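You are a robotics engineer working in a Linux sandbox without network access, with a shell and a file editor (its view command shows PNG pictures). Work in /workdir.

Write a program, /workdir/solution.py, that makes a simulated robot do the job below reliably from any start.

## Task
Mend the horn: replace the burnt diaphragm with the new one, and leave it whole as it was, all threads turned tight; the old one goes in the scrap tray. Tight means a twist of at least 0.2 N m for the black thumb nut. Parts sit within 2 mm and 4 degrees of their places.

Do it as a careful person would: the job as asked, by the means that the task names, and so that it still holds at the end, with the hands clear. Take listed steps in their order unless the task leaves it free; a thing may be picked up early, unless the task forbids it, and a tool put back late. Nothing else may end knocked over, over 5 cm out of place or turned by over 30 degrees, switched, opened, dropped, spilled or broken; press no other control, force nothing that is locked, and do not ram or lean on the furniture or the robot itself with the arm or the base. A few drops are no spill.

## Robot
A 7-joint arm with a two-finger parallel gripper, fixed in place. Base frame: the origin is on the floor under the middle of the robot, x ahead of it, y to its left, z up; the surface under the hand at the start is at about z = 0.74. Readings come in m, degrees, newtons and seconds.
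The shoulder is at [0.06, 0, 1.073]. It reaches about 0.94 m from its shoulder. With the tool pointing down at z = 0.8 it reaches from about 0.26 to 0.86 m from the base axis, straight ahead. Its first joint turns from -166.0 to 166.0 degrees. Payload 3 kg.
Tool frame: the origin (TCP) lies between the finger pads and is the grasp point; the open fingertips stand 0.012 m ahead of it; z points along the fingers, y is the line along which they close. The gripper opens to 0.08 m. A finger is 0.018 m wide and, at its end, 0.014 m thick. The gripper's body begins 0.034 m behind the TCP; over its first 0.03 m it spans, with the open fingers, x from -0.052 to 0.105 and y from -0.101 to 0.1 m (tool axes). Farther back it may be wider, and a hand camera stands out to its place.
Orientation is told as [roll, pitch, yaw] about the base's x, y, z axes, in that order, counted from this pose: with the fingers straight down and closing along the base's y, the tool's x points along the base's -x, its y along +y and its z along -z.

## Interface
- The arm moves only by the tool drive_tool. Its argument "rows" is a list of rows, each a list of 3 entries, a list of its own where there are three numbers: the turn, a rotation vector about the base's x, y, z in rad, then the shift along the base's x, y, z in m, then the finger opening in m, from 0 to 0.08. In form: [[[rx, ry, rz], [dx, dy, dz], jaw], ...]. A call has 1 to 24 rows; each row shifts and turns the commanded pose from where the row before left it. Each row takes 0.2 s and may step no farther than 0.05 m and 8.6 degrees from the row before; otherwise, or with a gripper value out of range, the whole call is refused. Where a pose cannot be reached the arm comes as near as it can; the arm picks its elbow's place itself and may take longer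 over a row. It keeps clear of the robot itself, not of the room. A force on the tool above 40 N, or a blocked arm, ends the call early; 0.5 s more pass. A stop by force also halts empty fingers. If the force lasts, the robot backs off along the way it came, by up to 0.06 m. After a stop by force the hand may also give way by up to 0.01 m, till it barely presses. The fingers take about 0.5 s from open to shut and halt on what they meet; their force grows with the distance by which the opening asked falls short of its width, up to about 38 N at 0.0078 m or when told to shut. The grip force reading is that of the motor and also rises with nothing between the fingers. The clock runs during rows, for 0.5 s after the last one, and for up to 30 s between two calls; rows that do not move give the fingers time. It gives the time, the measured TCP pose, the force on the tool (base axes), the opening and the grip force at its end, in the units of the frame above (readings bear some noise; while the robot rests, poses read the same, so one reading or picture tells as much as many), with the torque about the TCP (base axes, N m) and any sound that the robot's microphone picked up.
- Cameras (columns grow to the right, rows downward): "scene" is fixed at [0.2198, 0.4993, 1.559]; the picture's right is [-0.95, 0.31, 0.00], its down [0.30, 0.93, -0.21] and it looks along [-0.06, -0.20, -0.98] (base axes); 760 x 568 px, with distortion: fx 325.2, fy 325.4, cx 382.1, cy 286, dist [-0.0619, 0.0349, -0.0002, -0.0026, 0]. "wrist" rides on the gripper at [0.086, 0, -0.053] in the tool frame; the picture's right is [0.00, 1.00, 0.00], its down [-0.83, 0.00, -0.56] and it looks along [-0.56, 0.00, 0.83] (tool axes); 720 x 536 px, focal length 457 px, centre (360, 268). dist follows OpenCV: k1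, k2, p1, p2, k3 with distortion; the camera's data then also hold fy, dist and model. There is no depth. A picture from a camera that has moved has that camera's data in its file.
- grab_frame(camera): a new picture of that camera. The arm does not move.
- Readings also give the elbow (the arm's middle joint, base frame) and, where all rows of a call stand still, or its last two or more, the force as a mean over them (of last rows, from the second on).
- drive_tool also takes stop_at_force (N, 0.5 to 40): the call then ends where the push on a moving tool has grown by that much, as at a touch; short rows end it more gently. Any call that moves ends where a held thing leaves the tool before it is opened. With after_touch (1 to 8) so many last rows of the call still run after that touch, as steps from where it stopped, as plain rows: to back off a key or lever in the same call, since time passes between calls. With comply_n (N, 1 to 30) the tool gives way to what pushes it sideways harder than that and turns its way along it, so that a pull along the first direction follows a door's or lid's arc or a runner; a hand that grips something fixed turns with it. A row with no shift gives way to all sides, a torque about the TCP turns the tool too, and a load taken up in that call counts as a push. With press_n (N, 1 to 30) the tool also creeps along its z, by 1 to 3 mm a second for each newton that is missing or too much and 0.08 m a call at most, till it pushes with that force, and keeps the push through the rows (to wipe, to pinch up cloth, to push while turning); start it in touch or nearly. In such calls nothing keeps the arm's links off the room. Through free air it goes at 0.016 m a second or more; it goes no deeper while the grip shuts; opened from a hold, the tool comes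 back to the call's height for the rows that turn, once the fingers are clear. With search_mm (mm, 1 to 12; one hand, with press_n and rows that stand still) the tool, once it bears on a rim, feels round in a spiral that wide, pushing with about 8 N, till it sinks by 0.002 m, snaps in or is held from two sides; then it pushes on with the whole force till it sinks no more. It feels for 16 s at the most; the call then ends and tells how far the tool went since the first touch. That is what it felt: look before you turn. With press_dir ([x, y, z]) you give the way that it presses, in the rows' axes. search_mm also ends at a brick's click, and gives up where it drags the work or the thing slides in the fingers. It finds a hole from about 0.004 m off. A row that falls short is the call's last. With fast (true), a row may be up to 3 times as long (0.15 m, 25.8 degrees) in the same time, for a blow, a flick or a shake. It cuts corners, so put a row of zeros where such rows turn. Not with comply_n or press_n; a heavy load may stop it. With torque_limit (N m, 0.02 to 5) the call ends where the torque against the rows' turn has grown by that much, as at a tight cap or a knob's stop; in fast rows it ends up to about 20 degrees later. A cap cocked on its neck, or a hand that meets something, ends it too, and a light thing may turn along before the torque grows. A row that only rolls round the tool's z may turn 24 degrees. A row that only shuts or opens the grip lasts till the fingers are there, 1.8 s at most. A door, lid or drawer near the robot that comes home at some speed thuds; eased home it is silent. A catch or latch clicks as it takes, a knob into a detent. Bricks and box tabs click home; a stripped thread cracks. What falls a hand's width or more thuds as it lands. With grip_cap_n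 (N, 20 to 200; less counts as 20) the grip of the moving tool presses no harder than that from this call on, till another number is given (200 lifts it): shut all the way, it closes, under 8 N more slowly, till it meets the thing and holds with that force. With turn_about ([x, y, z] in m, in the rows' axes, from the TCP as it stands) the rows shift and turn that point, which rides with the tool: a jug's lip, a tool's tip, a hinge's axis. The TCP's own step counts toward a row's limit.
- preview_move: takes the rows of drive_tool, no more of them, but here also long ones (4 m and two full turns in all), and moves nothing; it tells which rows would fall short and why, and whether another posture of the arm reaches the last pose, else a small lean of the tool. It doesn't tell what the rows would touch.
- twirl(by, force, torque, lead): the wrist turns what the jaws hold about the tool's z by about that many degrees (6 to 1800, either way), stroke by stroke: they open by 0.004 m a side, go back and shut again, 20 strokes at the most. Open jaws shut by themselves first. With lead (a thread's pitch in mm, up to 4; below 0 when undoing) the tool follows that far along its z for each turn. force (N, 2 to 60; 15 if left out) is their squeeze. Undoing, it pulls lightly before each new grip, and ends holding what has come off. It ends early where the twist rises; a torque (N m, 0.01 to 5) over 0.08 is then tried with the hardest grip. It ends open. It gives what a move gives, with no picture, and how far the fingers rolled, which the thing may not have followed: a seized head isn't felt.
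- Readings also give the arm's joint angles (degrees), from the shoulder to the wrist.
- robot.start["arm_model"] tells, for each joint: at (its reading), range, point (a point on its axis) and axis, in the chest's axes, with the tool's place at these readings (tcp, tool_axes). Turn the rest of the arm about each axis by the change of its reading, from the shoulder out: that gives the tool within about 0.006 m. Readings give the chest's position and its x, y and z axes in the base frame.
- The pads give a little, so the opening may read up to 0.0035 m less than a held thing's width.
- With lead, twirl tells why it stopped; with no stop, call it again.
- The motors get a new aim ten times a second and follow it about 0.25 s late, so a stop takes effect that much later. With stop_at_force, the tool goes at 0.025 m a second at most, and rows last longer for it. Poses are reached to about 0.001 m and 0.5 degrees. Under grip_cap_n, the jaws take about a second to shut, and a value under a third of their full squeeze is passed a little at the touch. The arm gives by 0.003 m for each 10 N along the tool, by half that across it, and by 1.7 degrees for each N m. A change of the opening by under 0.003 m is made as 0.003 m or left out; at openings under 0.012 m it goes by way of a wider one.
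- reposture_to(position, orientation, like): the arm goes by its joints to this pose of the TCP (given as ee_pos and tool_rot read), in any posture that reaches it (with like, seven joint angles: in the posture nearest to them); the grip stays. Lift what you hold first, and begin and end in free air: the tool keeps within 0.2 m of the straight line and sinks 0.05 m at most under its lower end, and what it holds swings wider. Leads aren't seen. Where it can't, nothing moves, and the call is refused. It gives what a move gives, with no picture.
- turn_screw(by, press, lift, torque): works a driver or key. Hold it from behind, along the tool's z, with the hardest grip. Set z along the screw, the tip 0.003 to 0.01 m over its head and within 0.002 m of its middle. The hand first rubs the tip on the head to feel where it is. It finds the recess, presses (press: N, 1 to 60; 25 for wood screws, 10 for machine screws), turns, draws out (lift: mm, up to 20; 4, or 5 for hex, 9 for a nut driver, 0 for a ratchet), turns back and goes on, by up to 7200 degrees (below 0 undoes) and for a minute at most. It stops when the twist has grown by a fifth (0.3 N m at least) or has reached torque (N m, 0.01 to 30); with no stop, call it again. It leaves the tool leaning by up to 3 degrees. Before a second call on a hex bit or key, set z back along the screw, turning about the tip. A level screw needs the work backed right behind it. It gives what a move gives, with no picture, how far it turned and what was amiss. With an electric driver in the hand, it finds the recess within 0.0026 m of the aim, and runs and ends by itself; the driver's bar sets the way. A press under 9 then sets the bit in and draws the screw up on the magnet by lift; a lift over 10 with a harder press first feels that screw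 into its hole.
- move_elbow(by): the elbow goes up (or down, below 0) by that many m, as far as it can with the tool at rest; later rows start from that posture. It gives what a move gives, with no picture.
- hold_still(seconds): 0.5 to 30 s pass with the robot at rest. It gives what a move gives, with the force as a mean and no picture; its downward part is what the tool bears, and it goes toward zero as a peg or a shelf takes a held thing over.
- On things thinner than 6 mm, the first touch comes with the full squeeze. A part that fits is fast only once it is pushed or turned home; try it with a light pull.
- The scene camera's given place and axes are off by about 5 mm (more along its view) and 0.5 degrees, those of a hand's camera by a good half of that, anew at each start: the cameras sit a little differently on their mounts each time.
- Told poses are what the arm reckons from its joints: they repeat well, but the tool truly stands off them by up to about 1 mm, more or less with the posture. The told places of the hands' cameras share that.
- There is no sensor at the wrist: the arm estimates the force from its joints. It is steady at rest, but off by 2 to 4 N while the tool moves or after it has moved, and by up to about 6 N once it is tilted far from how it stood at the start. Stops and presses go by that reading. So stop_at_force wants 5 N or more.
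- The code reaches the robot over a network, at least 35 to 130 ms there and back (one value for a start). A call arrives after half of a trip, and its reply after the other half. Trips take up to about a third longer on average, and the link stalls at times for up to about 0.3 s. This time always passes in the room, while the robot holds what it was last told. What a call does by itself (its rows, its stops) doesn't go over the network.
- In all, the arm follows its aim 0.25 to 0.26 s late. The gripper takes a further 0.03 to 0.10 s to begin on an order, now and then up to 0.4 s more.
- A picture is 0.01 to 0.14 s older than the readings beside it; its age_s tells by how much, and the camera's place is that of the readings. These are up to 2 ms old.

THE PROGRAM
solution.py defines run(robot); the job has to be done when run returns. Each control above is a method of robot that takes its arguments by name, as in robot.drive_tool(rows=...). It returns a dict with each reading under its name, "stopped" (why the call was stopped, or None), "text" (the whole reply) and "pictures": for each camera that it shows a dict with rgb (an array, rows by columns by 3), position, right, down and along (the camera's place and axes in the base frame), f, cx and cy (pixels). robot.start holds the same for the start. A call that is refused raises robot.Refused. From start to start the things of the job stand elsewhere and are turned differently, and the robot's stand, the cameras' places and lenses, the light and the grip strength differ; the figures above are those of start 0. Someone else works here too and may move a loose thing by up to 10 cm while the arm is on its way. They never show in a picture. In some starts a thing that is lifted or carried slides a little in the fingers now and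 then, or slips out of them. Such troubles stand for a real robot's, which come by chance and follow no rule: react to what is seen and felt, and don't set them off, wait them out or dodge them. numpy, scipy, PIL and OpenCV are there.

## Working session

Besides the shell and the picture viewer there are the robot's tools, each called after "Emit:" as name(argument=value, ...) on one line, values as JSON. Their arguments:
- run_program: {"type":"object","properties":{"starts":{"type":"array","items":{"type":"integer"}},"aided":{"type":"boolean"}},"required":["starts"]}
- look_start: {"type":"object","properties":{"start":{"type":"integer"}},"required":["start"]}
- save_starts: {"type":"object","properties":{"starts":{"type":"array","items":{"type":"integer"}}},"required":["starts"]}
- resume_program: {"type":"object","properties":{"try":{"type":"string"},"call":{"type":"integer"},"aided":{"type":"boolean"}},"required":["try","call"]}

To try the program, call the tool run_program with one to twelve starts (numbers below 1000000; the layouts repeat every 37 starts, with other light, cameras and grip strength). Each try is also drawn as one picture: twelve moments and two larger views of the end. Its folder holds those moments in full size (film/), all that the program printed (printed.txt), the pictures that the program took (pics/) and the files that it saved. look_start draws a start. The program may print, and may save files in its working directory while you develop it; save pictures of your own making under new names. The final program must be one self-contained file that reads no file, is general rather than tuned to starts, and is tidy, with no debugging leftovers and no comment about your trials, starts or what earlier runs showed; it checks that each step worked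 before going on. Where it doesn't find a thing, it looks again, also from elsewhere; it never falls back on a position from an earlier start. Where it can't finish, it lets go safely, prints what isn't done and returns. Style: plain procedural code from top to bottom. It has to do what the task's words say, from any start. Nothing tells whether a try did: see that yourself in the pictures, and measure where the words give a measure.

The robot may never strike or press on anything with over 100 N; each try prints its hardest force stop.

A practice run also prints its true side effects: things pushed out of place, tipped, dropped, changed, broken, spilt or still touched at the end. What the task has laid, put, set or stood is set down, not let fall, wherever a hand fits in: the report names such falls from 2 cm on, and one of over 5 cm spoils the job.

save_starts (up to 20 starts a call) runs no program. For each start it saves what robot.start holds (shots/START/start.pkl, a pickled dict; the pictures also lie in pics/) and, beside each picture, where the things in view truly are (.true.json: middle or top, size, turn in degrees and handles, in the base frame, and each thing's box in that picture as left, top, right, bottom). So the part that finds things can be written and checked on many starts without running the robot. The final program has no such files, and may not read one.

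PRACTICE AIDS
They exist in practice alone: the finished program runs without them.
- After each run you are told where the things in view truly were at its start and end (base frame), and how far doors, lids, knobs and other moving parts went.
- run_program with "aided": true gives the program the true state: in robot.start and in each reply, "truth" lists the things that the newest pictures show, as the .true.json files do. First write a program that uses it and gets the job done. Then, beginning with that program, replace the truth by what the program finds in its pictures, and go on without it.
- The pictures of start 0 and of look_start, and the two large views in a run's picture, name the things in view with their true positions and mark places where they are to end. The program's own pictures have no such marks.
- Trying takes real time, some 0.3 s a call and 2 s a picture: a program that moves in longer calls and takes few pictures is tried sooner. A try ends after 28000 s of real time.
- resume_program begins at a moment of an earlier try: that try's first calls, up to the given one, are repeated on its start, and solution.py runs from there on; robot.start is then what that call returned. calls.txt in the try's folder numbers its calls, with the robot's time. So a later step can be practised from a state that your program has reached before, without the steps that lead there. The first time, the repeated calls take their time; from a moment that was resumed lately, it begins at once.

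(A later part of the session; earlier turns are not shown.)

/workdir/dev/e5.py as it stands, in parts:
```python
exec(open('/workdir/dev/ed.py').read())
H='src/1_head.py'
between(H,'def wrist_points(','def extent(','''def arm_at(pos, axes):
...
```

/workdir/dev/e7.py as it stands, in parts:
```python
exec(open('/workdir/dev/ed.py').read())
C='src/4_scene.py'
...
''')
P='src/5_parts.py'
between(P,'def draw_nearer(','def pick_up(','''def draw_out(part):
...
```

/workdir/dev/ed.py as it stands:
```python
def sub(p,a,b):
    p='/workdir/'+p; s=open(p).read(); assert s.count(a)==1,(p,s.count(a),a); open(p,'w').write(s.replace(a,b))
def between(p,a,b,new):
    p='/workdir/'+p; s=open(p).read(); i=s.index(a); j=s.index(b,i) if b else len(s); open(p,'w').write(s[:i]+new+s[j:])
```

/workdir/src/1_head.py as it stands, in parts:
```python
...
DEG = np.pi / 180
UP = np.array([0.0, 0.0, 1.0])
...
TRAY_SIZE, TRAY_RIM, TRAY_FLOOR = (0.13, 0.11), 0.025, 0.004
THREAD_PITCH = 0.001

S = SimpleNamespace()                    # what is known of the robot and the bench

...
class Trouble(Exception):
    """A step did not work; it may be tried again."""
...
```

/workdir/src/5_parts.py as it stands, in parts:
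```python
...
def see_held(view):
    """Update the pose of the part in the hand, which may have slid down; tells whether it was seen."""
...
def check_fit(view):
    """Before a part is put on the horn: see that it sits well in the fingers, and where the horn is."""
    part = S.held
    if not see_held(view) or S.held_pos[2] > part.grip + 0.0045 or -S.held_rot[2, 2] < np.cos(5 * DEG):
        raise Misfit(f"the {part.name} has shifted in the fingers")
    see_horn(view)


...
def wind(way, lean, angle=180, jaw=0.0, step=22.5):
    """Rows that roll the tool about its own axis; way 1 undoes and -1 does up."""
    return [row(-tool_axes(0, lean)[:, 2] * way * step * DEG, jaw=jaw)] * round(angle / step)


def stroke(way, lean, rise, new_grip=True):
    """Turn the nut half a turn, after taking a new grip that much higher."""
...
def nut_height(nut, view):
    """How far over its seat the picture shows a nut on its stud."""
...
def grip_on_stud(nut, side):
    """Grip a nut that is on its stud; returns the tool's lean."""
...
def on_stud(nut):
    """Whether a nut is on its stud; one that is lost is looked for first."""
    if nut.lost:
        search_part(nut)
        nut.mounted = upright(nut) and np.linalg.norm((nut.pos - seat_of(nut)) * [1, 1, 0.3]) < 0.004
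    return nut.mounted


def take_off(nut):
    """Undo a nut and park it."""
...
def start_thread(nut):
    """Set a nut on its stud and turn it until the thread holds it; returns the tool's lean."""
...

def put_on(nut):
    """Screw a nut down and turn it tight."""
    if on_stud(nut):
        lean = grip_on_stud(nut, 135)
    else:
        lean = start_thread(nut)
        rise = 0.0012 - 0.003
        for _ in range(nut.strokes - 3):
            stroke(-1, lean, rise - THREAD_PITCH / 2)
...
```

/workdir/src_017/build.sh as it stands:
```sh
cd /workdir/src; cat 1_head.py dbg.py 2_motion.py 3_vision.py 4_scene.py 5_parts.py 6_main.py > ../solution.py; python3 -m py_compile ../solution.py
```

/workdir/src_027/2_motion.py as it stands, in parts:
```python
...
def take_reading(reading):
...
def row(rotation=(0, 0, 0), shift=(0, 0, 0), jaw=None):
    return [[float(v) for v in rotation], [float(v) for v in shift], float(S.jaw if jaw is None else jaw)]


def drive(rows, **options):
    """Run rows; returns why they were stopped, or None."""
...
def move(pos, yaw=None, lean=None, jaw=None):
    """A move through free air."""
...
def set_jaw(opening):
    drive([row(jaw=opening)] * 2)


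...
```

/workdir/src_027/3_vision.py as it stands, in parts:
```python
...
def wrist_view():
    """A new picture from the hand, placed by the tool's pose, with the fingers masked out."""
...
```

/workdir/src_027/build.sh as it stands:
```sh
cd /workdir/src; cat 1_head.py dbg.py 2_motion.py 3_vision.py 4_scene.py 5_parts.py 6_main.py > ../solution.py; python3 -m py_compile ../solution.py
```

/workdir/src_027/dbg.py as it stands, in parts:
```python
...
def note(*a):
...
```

```bash
cd /workdir; python3 - <<'E'
exec(open('/workdir/dev/ed.py').read())
between('src/5_parts.py','def put_on',None,'''def leave_nut(nut):
    set_jaw(nut.opening)
    move(S.pos + 0.05 * UP)


def put_on(nut):
    """Screw a nut down until its twist has been felt twice, then turn it as hard as the fingers can."""
    if not on_stud(nut):
        lean = start_thread(nut)
        rise = 0.0012 - 0.003
        for _ in range(nut.strokes - 3):
            stroke(-1, lean, rise - THREAD_PITCH / 2)
            rise = 0.0
        leave_nut(nut)
    felt = 0
    for _ in range(7):
        if felt < 2:
            grip_on_stud(nut, 45)
            reading = take_reading(S.robot.twirl(by=720, lead=THREAD_PITCH * 1000, force=20, torque=TIGHT))
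            note("twirl", reading.get("fingers rolled"), reading)
            felt += "torque asked" in (reading["stopped"] or "")
            leave_nut(nut)
    if not felt:
        take_off(nut)
        raise Trouble("a nut did not get tight")
    lean = grip_on_stud(nut, 45)
    for _ in range(6):
        drive(wind(-1, lean, 6, step=2) + [row()] * 2)
        note("  tighten", S.reading["ft_torque"][2])
    leave_nut(nut)
    if nut_height(nut, wrist_view()) > 0.002:
        raise Trouble("a nut is not all the way down")


''')
sub('src/1_head.py','THREAD_PITCH = 0.001\n','THREAD_PITCH = 0.001\nTIGHT = 0.28                             # the twist to be felt on a nut, N m\n')
sub('src/5_parts.py','''    if not see_held(view) or S.held_pos[2] > part.grip + 0.0045 or -S.held_rot[2, 2] < np.cos(5 * DEG):
''','''    deepest = part.grip + (0.009 if part is S.cover else 0.0045)
    if not see_held(view) or S.held_pos[2] > deepest or -S.held_rot[2, 2] < np.cos(5 * DEG):
''')
E
grep -n -B2 -A12 '^twirl' runs/023_start8/log.txt | sed -E 's/ T\[[^]]*\]//' | cut -c1-170 | head -40
```

```text
552-   drive 21 {} t698.6 p[0.5475, 0.6204, 0.8678] r[0.1, 0.1, 7.1] F[1.6, -0.9, 0.4] w0.0245 g51 J[65, 64, -27, 52, 26, 68, 35]  
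553-   drive 9 {} t701.2 p[0.5471, 0.6205, 0.8684] r[0.2, -0.1, -172.6] F[1.9, -1.2, -0.3] w0.0353 g0 J[52, 61, -1, 52, 1, 66, -135]  
554:twirl 181 t726.2 p[0.5476, 0.6195, 0.8675] r[0.1, 0.1, 117.7] F[1.5, -0.8, -1.0] w0.0385 g0 J[53, 60, -2, 53, 2, 66, -66] the twist at the wrist rose to the torque as
555-   drive 3 {} t727.5 p[0.5473, 0.6199, 0.9169] r[0.1, 0.1, 117.7] F[1.4, -2.0, -0.7] w0.0385 g0 J[52, 57, -2, 51, 1, 70, -66]  
556-   drive 2 {} t728.5 p[0.5472, 0.6198, 0.9259] r[0.0, 0.1, 117.7] F[2.1, -1.0, -0.3] w0.0385 g0 J[52, 57, -2, 51, 1, 71, -66]  
557-   drive 4 {} t729.9 p[0.5472, 0.6197, 0.9257] r[0.1, 0.0, 96.6] F[2.3, -1.3, 0.4] w0.0385 g0 J[54, 57, -4, 51, 4, 71, -46]  
558-   drive 2 {} t730.9 p[0.5472, 0.6198, 0.9199] r[0.1, 0.1, 96.7] F[2.3, -1.4, 1.5] w0.0385 g0 J[54, 57, -4, 51, 4, 71, -46]  
559-    PIC 45 held None
560-      truth horn[0.563, 0.576, 0.801] y19 t0; diap[0.562, 0.577, 0.841] y-76 t0; cove[0.563, 0.577, 0.854] y19 t0; nut[0.548, 0.62, 0.862] y132 t0; nut[0.262, 0.459, 
561-  horn 0.6925 372 [-1.0691, 1.3802, -0.3713]
562-   drive 2 {} t732.1 p[0.5452, 0.621, 0.8861] r[0.0, -0.1, 97.0] F[1.2, -1.6, -0.6] w0.0385 g0 J[54, 59, -4, 53, 4, 67, -46]  
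563-   drive 2 {} t733.1 p[0.5467, 0.6221, 0.8866] r[-0.1, -0.1, 97.0] F[1.5, -2.0, 0.0] w0.0385 g0 J[54, 59, -4, 52, 4, 67, -46]  
564-   drive 2 {} t734.1 p[0.5465, 0.6208, 0.8864] r[-0.1, -0.1, 97.0] F[1.5, -1.7, -0.3] w0.0385 g0 J[54, 59, -4, 53, 4, 67, -46]  
565-   drive 2 {} t735.1 p[0.5453, 0.621, 0.8865] r[-0.1, -0.1, 97.0] F[1.9, -1.8, -0.2] w0.0385 g0 J[54, 59, -4, 53, 4, 67, -46]  
566-   drive 2 {} t736.1 p[0.5459, 0.6221, 0.887] r[-0.1, -0.1, 97.0] F[2.1, -2.2, -0.8] w0.0385 g0 J[54, 59, -4, 52, 4, 67, -46]  
--
629-   drive 21 {} t843.6 p[0.531, 0.5422, 0.8712] r[-0.1, -0.1, 3.9] F[-0.8, -2.4, -0.5] w0.0245 g51 J[70, 47, -27, 83, 24, 55, 32]  
630-   drive 9 {} t846.2 p[0.5322, 0.5427, 0.8716] r[0.2, 0.0, -175.1] F[1.8, -2.2, 0.6] w0.0364 g0 J[45, 43, 4, 84, -4, 52, -133]  
631:twirl 188 t862.5 p[0.532, 0.5423, 0.8712] r[-0.1, -0.1, 51.4] F[0.9, -1.4, -1.0] w0.0388 g0 J[58, 43, -12, 84, 10, 52, -8] the twist at the wrist rose to the torque a
632-   drive 3 {} t863.7 p[0.5318, 0.542, 0.9211] r[-0.1, -0.1, 51.4] F[2.4, -1.7, -1.0] w0.0388 g0 J[58, 39, -12, 83, 9, 57, -7]  
633-   drive 7 {} t865.7 p[0.5316, 0.5427, 0.925] r[-0.3, 0.0, 93.9] F[1.5, -1.0, -0.2] w0.0388 g0 J[52, 38, -4, 83, 2, 57, -46]  
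634-   drive 2 {} t866.8 p[0.5326, 0.5417, 0.9199] r[0.2, -0.1, 93.8] F[1.2, -2.0, -0.4] w0.0388 g0 J[51, 39, -3, 83, 3, 57, -46]  
635-    PIC 49 held None
636-      truth horn[0.562, 0.576, 0.801] y19 t0; diap[0.562, 0.577, 0.841] y-76 t0; cove[0.562, 0.577, 0.854] y19 t0; nut[0.547, 0.62, 0.862] y119 t0; nut[0.532, 0.542, 
637-  horn 0.7161 586 [-0.2052, 0.4877, 0.3082]
638-   drive 2 {} t867.9 p[0.5303, 0.5432, 0.8864] r[0.0, 0.0, 94.2] F[1.6, -1.7, 0.4] w0.0388 g0 J[53, 41, -5, 84, 4, 53, -47]  
639-   drive 2 {} t868.9 p[0.5317, 0.5429, 0.8869] r[0.0, 0.0, 94.1] F[2.2, -1.9, -0.4] w0.0388 g0 J[53, 42, -5, 84, 4, 54, -47]  
640-   drive 2 {} t870.0 p[0.5317, 0.543, 0.887] r[0.0, 0.0, 94.1] F[2.4, -2.0, -0.4] w0.0388 g0 J[53, 41, -5, 84, 4, 54, -47]  
641-   drive 2 {} t871.0 p[0.5315, 0.5425, 0.8864] r[0.0, 0.0, 94.1] F[2.0, -1.9, -0.2] w0.0388 g0 J[53, 41, -5, 84, 4, 53, -47]  
642-   drive 5 {'stop_at_force': 9} t872.6 p[0.5313, 0.5422, 0.8692] r[0.0, 0.0, 94.1] F[1.8, -1.0, 0.3] w0.0388 g0 J[53, 43, -5, 84, 4, 52, -47]  
643-   drive 2 {} t873.6 p[0.5313, 0.5433, 0.8691] r[0.0, 0.0, 93.6] F[2.2, -1.6, -0.3] w0.0388 g0 J[53, 43, -5, 84, 4, 52, -47]  
--
705-   drive 21 {} t984.4 p[0.6077, 0.5685, 0.8712] r[-0.4, 0.7, 0.8] F[-1.4, -3.6, 1.0] w0.0245 g51 J[56, 63, -20, 49, 19, 69, 38]  
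706-   drive 9 {} t987.8 p[0.6075, 0.5685, 0.8711] r[-0.5, 0.3, -178.9] F[1.4, -1.0, -0.1] w0.0364 g0 J[42, 60, 5, 53, -5, 65, -133]  
707:twirl 363 t1031.0 p[0.6071, 0.5684, 0.8719] r[-0.8, 0.0, 151.1] F[2.0, -1.7, 0.9] w0.0395 g0 J[59, 62, -26, 53, 25, 67, -114] the twist at the wrist rose to the torqu
708-   drive 3 {} t1032.2 p[0.6071, 0.5686, 0.9219] r[-0.8, 0.0, 151.1] F[1.8, -0.6, 0.1] w0.0395 g0 J[59, 59, -26, 52, 24, 71, -113]  
709-   drive 9 {} t1034.6 p[0.6071, 0.5685, 0.9261] r[-0.2, -0.1, 90.8] F[1.3, -1.7, 0.4] w0.0395 g0 J[62, 62, -35, 50, 31, 75, -55]  
710-   drive 2 {} t1035.6 p[0.6068, 0.5686, 0.9199] r[-0.2, -0.1, 90.9] F[1.8, -2.0, 1.5] w0.0395 g0 J[62, 62, -35, 50, 31, 74, -55]  
711-   elbow t1036.9 p[0.6068, 0.5685, 0.9197] r[-0.1, 0.0, 90.9] F[0.9, -2.0, 1.9] w0.0395 g0 J[62, 62, -34, 50, 30, 74, -55]  
712-    PIC 53 held None
```

```bash
cd /workdir; python3 - <<'E'
exec(open('/workdir/dev/ed.py').read())
between('src/5_parts.py','        if felt < 2:','    if not felt:','''        grip_on_stud(nut, 135)
        reading = take_reading(S.robot.twirl(by=720, lead=THREAD_PITCH * 1000, force=20, torque=TIGHT))
        note("twirl", reading.get("fingers rolled"), reading)
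        leave_nut(nut)
        felt += "torque asked" in (reading["stopped"] or "")
        if felt == 2:
            break
''')
E
sh src/build.sh
```

```text
(no output)
```

Emit:
run_program(starts=[204,205,206,207,208,209,210,211], aided=true)

```text
start 204: the program ran to its end; ended at 1135 s after 580 calls; force stops 0; side effects: none; picture: runs/031_start204/film.png
truly, at the start (base frame, m): horn driver middle [0.402, 0.59, 0.801], turned -16.0 degrees; diaphragm middle [0.493, 0.4, 0.749], turned -112.0 degrees; driver cover middle [0.402, 0.59, 0.854], turned -16.0 degrees; black thumb nut middle [0.415, 0.634, 0.862], turned -16.0 degrees; black thumb nut middle [0.357, 0.579, 0.862], turned -16.0 degrees; black thumb nut middle [0.433, 0.557, 0.862], turned -16.0 degrees; scrap tray top [0.18, 0.6, 0.744], turned 0.0 degrees; blue lead middle [-0.1, 0.464, 0.743]; blue plug middle [-0.076, 0.589, 0.747], turned 0.0 degrees; blue plug middle [-0.124, 0.589, 0.747], turned 0.0 degrees; yellow plug middle [-0.206, 0.589, 0.747], turned 0.0 degrees; test speaker middle [-0.1, 0.735, 0.786], turned 0.0 degrees; scrap tray middle [0.18, 0.6, 0.752], turned 0.0 degrees
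truly, at the end (base frame, m): horn driver middle [0.402, 0.591, 0.801], turned -17.0 degrees; driver cover middle [0.402, 0.592, 0.854], turned -17.0 degrees; black thumb nut middle [0.415, 0.635, 0.862], turned 90.0 degrees; black thumb nut middle [0.357, 0.581, 0.862], turned 153.0 degrees; black thumb nut middle [0.434, 0.558, 0.862], turned 166.0 degrees; burnt diaphragm middle [0.179, 0.601, 0.753], turned -18.0 degrees; scrap tray top [0.18, 0.6, 0.744], turned 0.0 degrees; scrap tray middle [0.18, 0.6, 0.752], turned 0.0 degrees; blue plug middle [-0.076, 0.589, 0.747], turned 0.0 degrees; blue lead middle [-0.1, 0.464, 0.743]; blue plug middle [-0.124, 0.589, 0.747], turned 0.0 degrees; horn driver leaflet middle [0.287, 0.866, 0.873], turned 11.0 degrees; test speaker middle [-0.1, 0.735, 0.786], turned 0.0 degrees
The horn is mended.

start 205: the program ran to its end; ended at 1432 s after 603 calls; force stops 0; side effects: none; picture: runs/031_start205/film.png
truly, at the start (base frame, m): horn driver middle [0.557, 0.575, 0.801], turned 22.0 degrees; diaphragm middle [0.556, 0.396, 0.749], turned 42.0 degrees; driver cover middle [0.557, 0.575, 0.854], turned 22.0 degrees; black thumb nut middle [0.54, 0.617, 0.862], turned 22.0 degrees; black thumb nut middle [0.529, 0.538, 0.862], turned 22.0 degrees; black thumb nut middle [0.603, 0.569, 0.862], turned 22.0 degrees; scrap tray top [0.33, 0.6, 0.744], turned 0.0 degrees; scrap tray middle [0.33, 0.6, 0.752], turned 0.0 degrees; horn driver leaflet middle [0.447, 0.808, 0.873], turned 0.0 degrees
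truly, at the end (base frame, m): horn driver middle [0.558, 0.575, 0.801], turned 22.0 degrees; driver cover middle [0.558, 0.576, 0.854], turned 22.0 degrees; black thumb nut middle [0.541, 0.618, 0.862], turned -100.0 degrees; black thumb nut middle [0.529, 0.539, 0.862], turned -131.0 degrees; black thumb nut middle [0.603, 0.568, 0.862], turned -159.0 degrees; burnt diaphragm middle [0.33, 0.601, 0.753], turned 159.0 degrees; scrap tray top [0.33, 0.601, 0.744], turned 0.0 degrees; scrap tray middle [0.33, 0.601, 0.752], turned 0.0 degrees; blue plug middle [0.074, 0.588, 0.747], turned 0.0 degrees; horn driver leaflet middle [0.447, 0.808, 0.873], turned 0.0 degrees; blue lead middle [0.05, 0.464, 0.743]; test speaker middle [0.05, 0.735, 0.786], turned 0.0 degrees
The horn is mended.

start 206: the program ran to its end; ended at 1363 s after 922 calls; force stops 0; side effects: none; picture: runs/031_start206/film.png
truly, at the start (base frame, m): horn driver middle [0.436, 0.336, 0.801], turned 4.0 degrees; diaphragm middle [0.537, 0.493, 0.749], turned 136.0 degrees; driver cover middle [0.436, 0.336, 0.854], turned 4.0 degrees; black thumb nut middle [0.433, 0.382, 0.862], turned 4.0 degrees; black thumb nut middle [0.398, 0.311, 0.862], turned 4.0 degrees; black thumb nut middle [0.477, 0.316, 0.862], turned 4.0 degrees; scrap tray top [0.23, 0.5, 0.744], turned 0.0 degrees; scrap tray middle [0.23, 0.5, 0.752], turned 0.0 degrees
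truly, at the end (base frame, m): horn driver middle [0.436, 0.336, 0.802], turned 4.0 degrees; diaphragm middle [0.449, 0.56, 0.749], turned -139.0 degrees; black thumb nut middle [0.37, 0.515, 0.748], turned 113.0 degrees; black thumb nut middle [0.196, 0.38, 0.748], turned 88.0 degrees; burnt diaphragm middle [0.231, 0.5, 0.753], turned -17.0 degrees; scrap tray top [0.23, 0.5, 0.744], turned 0.0 degrees; horn driver leaflet middle [0.445, 0.731, 0.873], turned -2.0 degrees; scrap tray middle [0.23, 0.5, 0.752], turned 0.0 degrees
Setback: the new diaphragm cannot be gripped from straight above.
Setback: the new diaphragm cannot be gripped from straight above.
Setback: the new diaphragm cannot be gripped from straight above.
Setback: the new diaphragm cannot be gripped from straight above.
Setback: the new diaphragm cannot be gripped from straight above.
Setback: the new diaphragm cannot be gripped from straight above.
Setback: the new diaphragm cannot be gripped from straight above.
Setback: the new diaphragm cannot be gripped from straight above.
Setback: the new diaphragm cannot be gripped from straight above.
Not done: seat the new diaphragm; put the cover back; tighten nut 1; tighten nut 2; tighten nut 3; see that the burnt diaphragm is still in the tray.

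start 207: the program ran to its end; ended at 1205 s after 569 calls; force stops 0; side effects: none; picture: runs/031_start207/film.png
truly, at the start (base frame, m): horn driver middle [0.545, 0.592, 0.801], turned -21.0 degrees; diaphragm middle [0.737, 0.517, 0.749], turned -8.0 degrees; driver cover middle [0.545, 0.592, 0.854], turned -21.0 degrees; black thumb nut middle [0.562, 0.635, 0.862], turned -21.0 degrees; black thumb nut middle [0.5, 0.584, 0.862], turned -21.0 degrees; black thumb nut middle [0.574, 0.556, 0.862], turned -21.0 degrees; scrap tray top [0.28, 0.65, 0.744], turned 0.0 degrees; blue lead middle [0.0, 0.514, 0.743]; blue plug middle [0.024, 0.638, 0.747], turned 0.0 degrees; blue plug middle [-0.024, 0.638, 0.747], turned 0.0 degrees; scrap tray middle [0.28, 0.65, 0.752], turned 0.0 degrees
truly, at the end (base frame, m): horn driver middle [0.537, 0.57, 0.801], turned -26.0 degrees; driver cover middle [0.537, 0.569, 0.854], turned -26.0 degrees; black thumb nut middle [0.556, 0.612, 0.862], turned 133.0 degrees; black thumb nut middle [0.491, 0.567, 0.862], turned 116.0 degrees; black thumb nut middle [0.563, 0.532, 0.862], turned -142.0 degrees; burnt diaphragm middle [0.28, 0.65, 0.753], turned -101.0 degrees; scrap tray top [0.28, 0.65, 0.744], turned 0.0 degrees; scrap tray middle [0.28, 0.65, 0.752], turned 0.0 degrees; blue plug middle [0.024, 0.638, 0.747], turned 0.0 degrees; blue lead middle [0.0, 0.514, 0.743]; blue plug middle [-0.024, 0.638, 0.747], turned 0.0 degrees; test speaker middle [0.0, 0.785, 0.786], turned 0.0 degrees
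Setback: the nut could not be turned: stopped in row 19: the held thing left the tool; the commanded pose is now the measured one.
Setback: the horn had to be looked for again.
The horn is mended.

start 208: the program ran to its end; ended at 1378 s after 634 calls; force stops 1, the hardest at 40 N; side effects: none; picture: runs/031_start208/film.png
truly, at the start (base frame, m): horn driver middle [0.496, 0.588, 0.801], turned -34.0 degrees; diaphragm middle [0.72, 0.503, 0.749], turned 0.0 degrees; driver cover middle [0.496, 0.588, 0.854], turned -34.0 degrees; black thumb nut middle [0.521, 0.627, 0.862], turned -34.0 degrees; black thumb nut middle [0.45, 0.591, 0.862], turned -34.0 degrees; black thumb nut middle [0.516, 0.547, 0.862], turned -34.0 degrees; scrap tray top [0.28, 0.65, 0.744], turned 0.0 degrees
truly, at the end (base frame, m): horn driver middle [0.496, 0.587, 0.801], turned -34.0 degrees; driver cover middle [0.497, 0.587, 0.854], turned -34.0 degrees; black thumb nut middle [0.522, 0.626, 0.862], turned 94.0 degrees; black thumb nut middle [0.451, 0.59, 0.862], turned 106.0 degrees; burnt diaphragm middle [0.28, 0.651, 0.753], turned 161.0 degrees; scrap tray top [0.28, 0.65, 0.744], turned 0.0 degrees; scrap tray middle [0.28, 0.65, 0.752], turned 0.0 degrees; blue plug middle [0.024, 0.638, 0.747], turned 0.0 degrees; blue lead middle [0.0, 0.514, 0.743]; blue plug middle [-0.024, 0.639, 0.747], turned 0.0 degrees; horn driver leaflet middle [0.457, 0.864, 0.873], turned 1.0 degrees; test speaker middle [0.0, 0.785, 0.786], turned 0.0 degrees
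Setback: the cover has shifted in the fingers.
The horn is mended.

start 209: the program ran to its end; ended at 1248 s after 551 calls; force stops 1, the hardest at 40 N; side effects: none; picture: runs/031_start209/film.png
truly, at the start (base frame, m): horn driver middle [0.44, 0.627, 0.801], turned 40.0 degrees; diaphragm middle [0.679, 0.505, 0.749], turned 46.0 degrees; driver cover middle [0.441, 0.627, 0.854], turned 40.0 degrees; black thumb nut middle [0.411, 0.662, 0.862], turned 40.0 degrees; black thumb nut middle [0.425, 0.584, 0.862], turned 40.0 degrees; black thumb nut middle [0.486, 0.635, 0.862], turned 40.0 degrees; scrap tray top [0.23, 0.65, 0.744], turned 0.0 degrees
truly, at the end (base frame, m): horn driver middle [0.44, 0.625, 0.801], turned 40.0 degrees; driver cover middle [0.44, 0.625, 0.854], turned 40.0 degrees; black thumb nut middle [0.41, 0.66, 0.862], turned -171.0 degrees; black thumb nut middle [0.425, 0.582, 0.862], turned -110.0 degrees; black thumb nut middle [0.485, 0.633, 0.862], turned -179.0 degrees; burnt diaphragm middle [0.229, 0.652, 0.753], turned -23.0 degrees; scrap tray top [0.23, 0.65, 0.744], turned 0.0 degrees; scrap tray middle [0.23, 0.65, 0.752], turned 0.0 degrees; blue plug middle [-0.026, 0.638, 0.747], turned 0.0 degrees; blue lead middle [-0.05, 0.514, 0.743]; test speaker middle [-0.05, 0.785, 0.786], turned 0.0 degrees
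The horn is mended.

start 210: the program ran to its end; ended at 1207 s after 541 calls; force stops 0; side effects: none; picture: runs/031_start210/film.png
truly, at the start (base frame, m): horn driver middle [0.397, 0.62, 0.801], turned 21.0 degrees; diaphragm middle [0.611, 0.582, 0.749], turned 111.0 degrees; driver cover middle [0.397, 0.62, 0.854], turned 21.0 degrees; black thumb nut middle [0.381, 0.663, 0.862], turned 21.0 degrees; black thumb nut middle [0.369, 0.584, 0.862], turned 21.0 degrees; black thumb nut middle [0.443, 0.613, 0.862], turned 21.0 degrees; scrap tray top [0.18, 0.7, 0.744], turned 0.0 degrees
truly, at the end (base frame, m): horn driver middle [0.395, 0.62, 0.801], turned 22.0 degrees; driver cover middle [0.396, 0.621, 0.854], turned 22.0 degrees; black thumb nut middle [0.378, 0.663, 0.862], turned 165.0 degrees; black thumb nut middle [0.367, 0.584, 0.862], turned -171.0 degrees; burnt diaphragm middle [0.181, 0.702, 0.753], turned 152.0 degrees; scrap tray top [0.18, 0.701, 0.744], turned 0.0 degrees; scrap tray middle [0.18, 0.701, 0.752], turned 0.0 degrees; blue plug middle [-0.076, 0.689, 0.747], turned 0.0 degrees; blue lead middle [-0.1, 0.564, 0.743]; blue plug middle [-0.124, 0.689, 0.747], turned 0.0 degrees; test speaker middle [-0.1, 0.835, 0.786], turned 0.0 degrees
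The horn is mended.

start 211: the program ran to its end; ended at 1228 s after 572 calls; force stops 1, the hardest at 40 N; side effects: none; picture: runs/031_start211/film.png
truly, at the start (base frame, m): horn driver middle [0.487, 0.498, 0.801], turned -20.0 degrees; diaphragm middle [0.678, 0.351, 0.749], turned -73.0 degrees; driver cover middle [0.487, 0.498, 0.854], turned -20.0 degrees; black thumb nut middle [0.503, 0.541, 0.862], turned -20.0 degrees; black thumb nut middle [0.442, 0.49, 0.862], turned -20.0 degrees; black thumb nut middle [0.517, 0.463, 0.862], turned -20.0 degrees; scrap tray top [0.28, 0.55, 0.744], turned 0.0 degrees; blue plug middle [-0.024, 0.539, 0.747], turned 0.0 degrees; yellow plug middle [-0.106, 0.539, 0.747], turned 0.0 degrees; blue plug middle [0.024, 0.538, 0.747], turned 0.0 degrees; test speaker middle [0.0, 0.685, 0.786], turned 0.0 degrees; blue lead middle [0.0, 0.414, 0.743]; crossover unit middle [-0.265, 0.685, 0.777], turned 0.0 degrees
truly, at the end (base frame, m): horn driver middle [0.488, 0.496, 0.801], turned -21.0 degrees; driver cover middle [0.488, 0.496, 0.854], turned -22.0 degrees; black thumb nut middle [0.505, 0.539, 0.862], turned -13.0 degrees; black thumb nut middle [0.443, 0.489, 0.862], turned 138.0 degrees; black thumb nut middle [0.517, 0.46, 0.862], turned 121.0 degrees; burnt diaphragm middle [0.279, 0.551, 0.753], turned 160.0 degrees; scrap tray top [0.28, 0.55, 0.744], turned 0.0 degrees; scrap tray middle [0.28, 0.55, 0.752], turned 0.0 degrees; blue plug middle [0.024, 0.538, 0.747], turned 0.0 degrees; blue lead middle [0.0, 0.414, 0.743]; blue plug middle [-0.024, 0.539, 0.747], turned 0.0 degrees; test speaker middle [0.0, 0.685, 0.786], turned 0.0 degrees
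The horn is mended.
```

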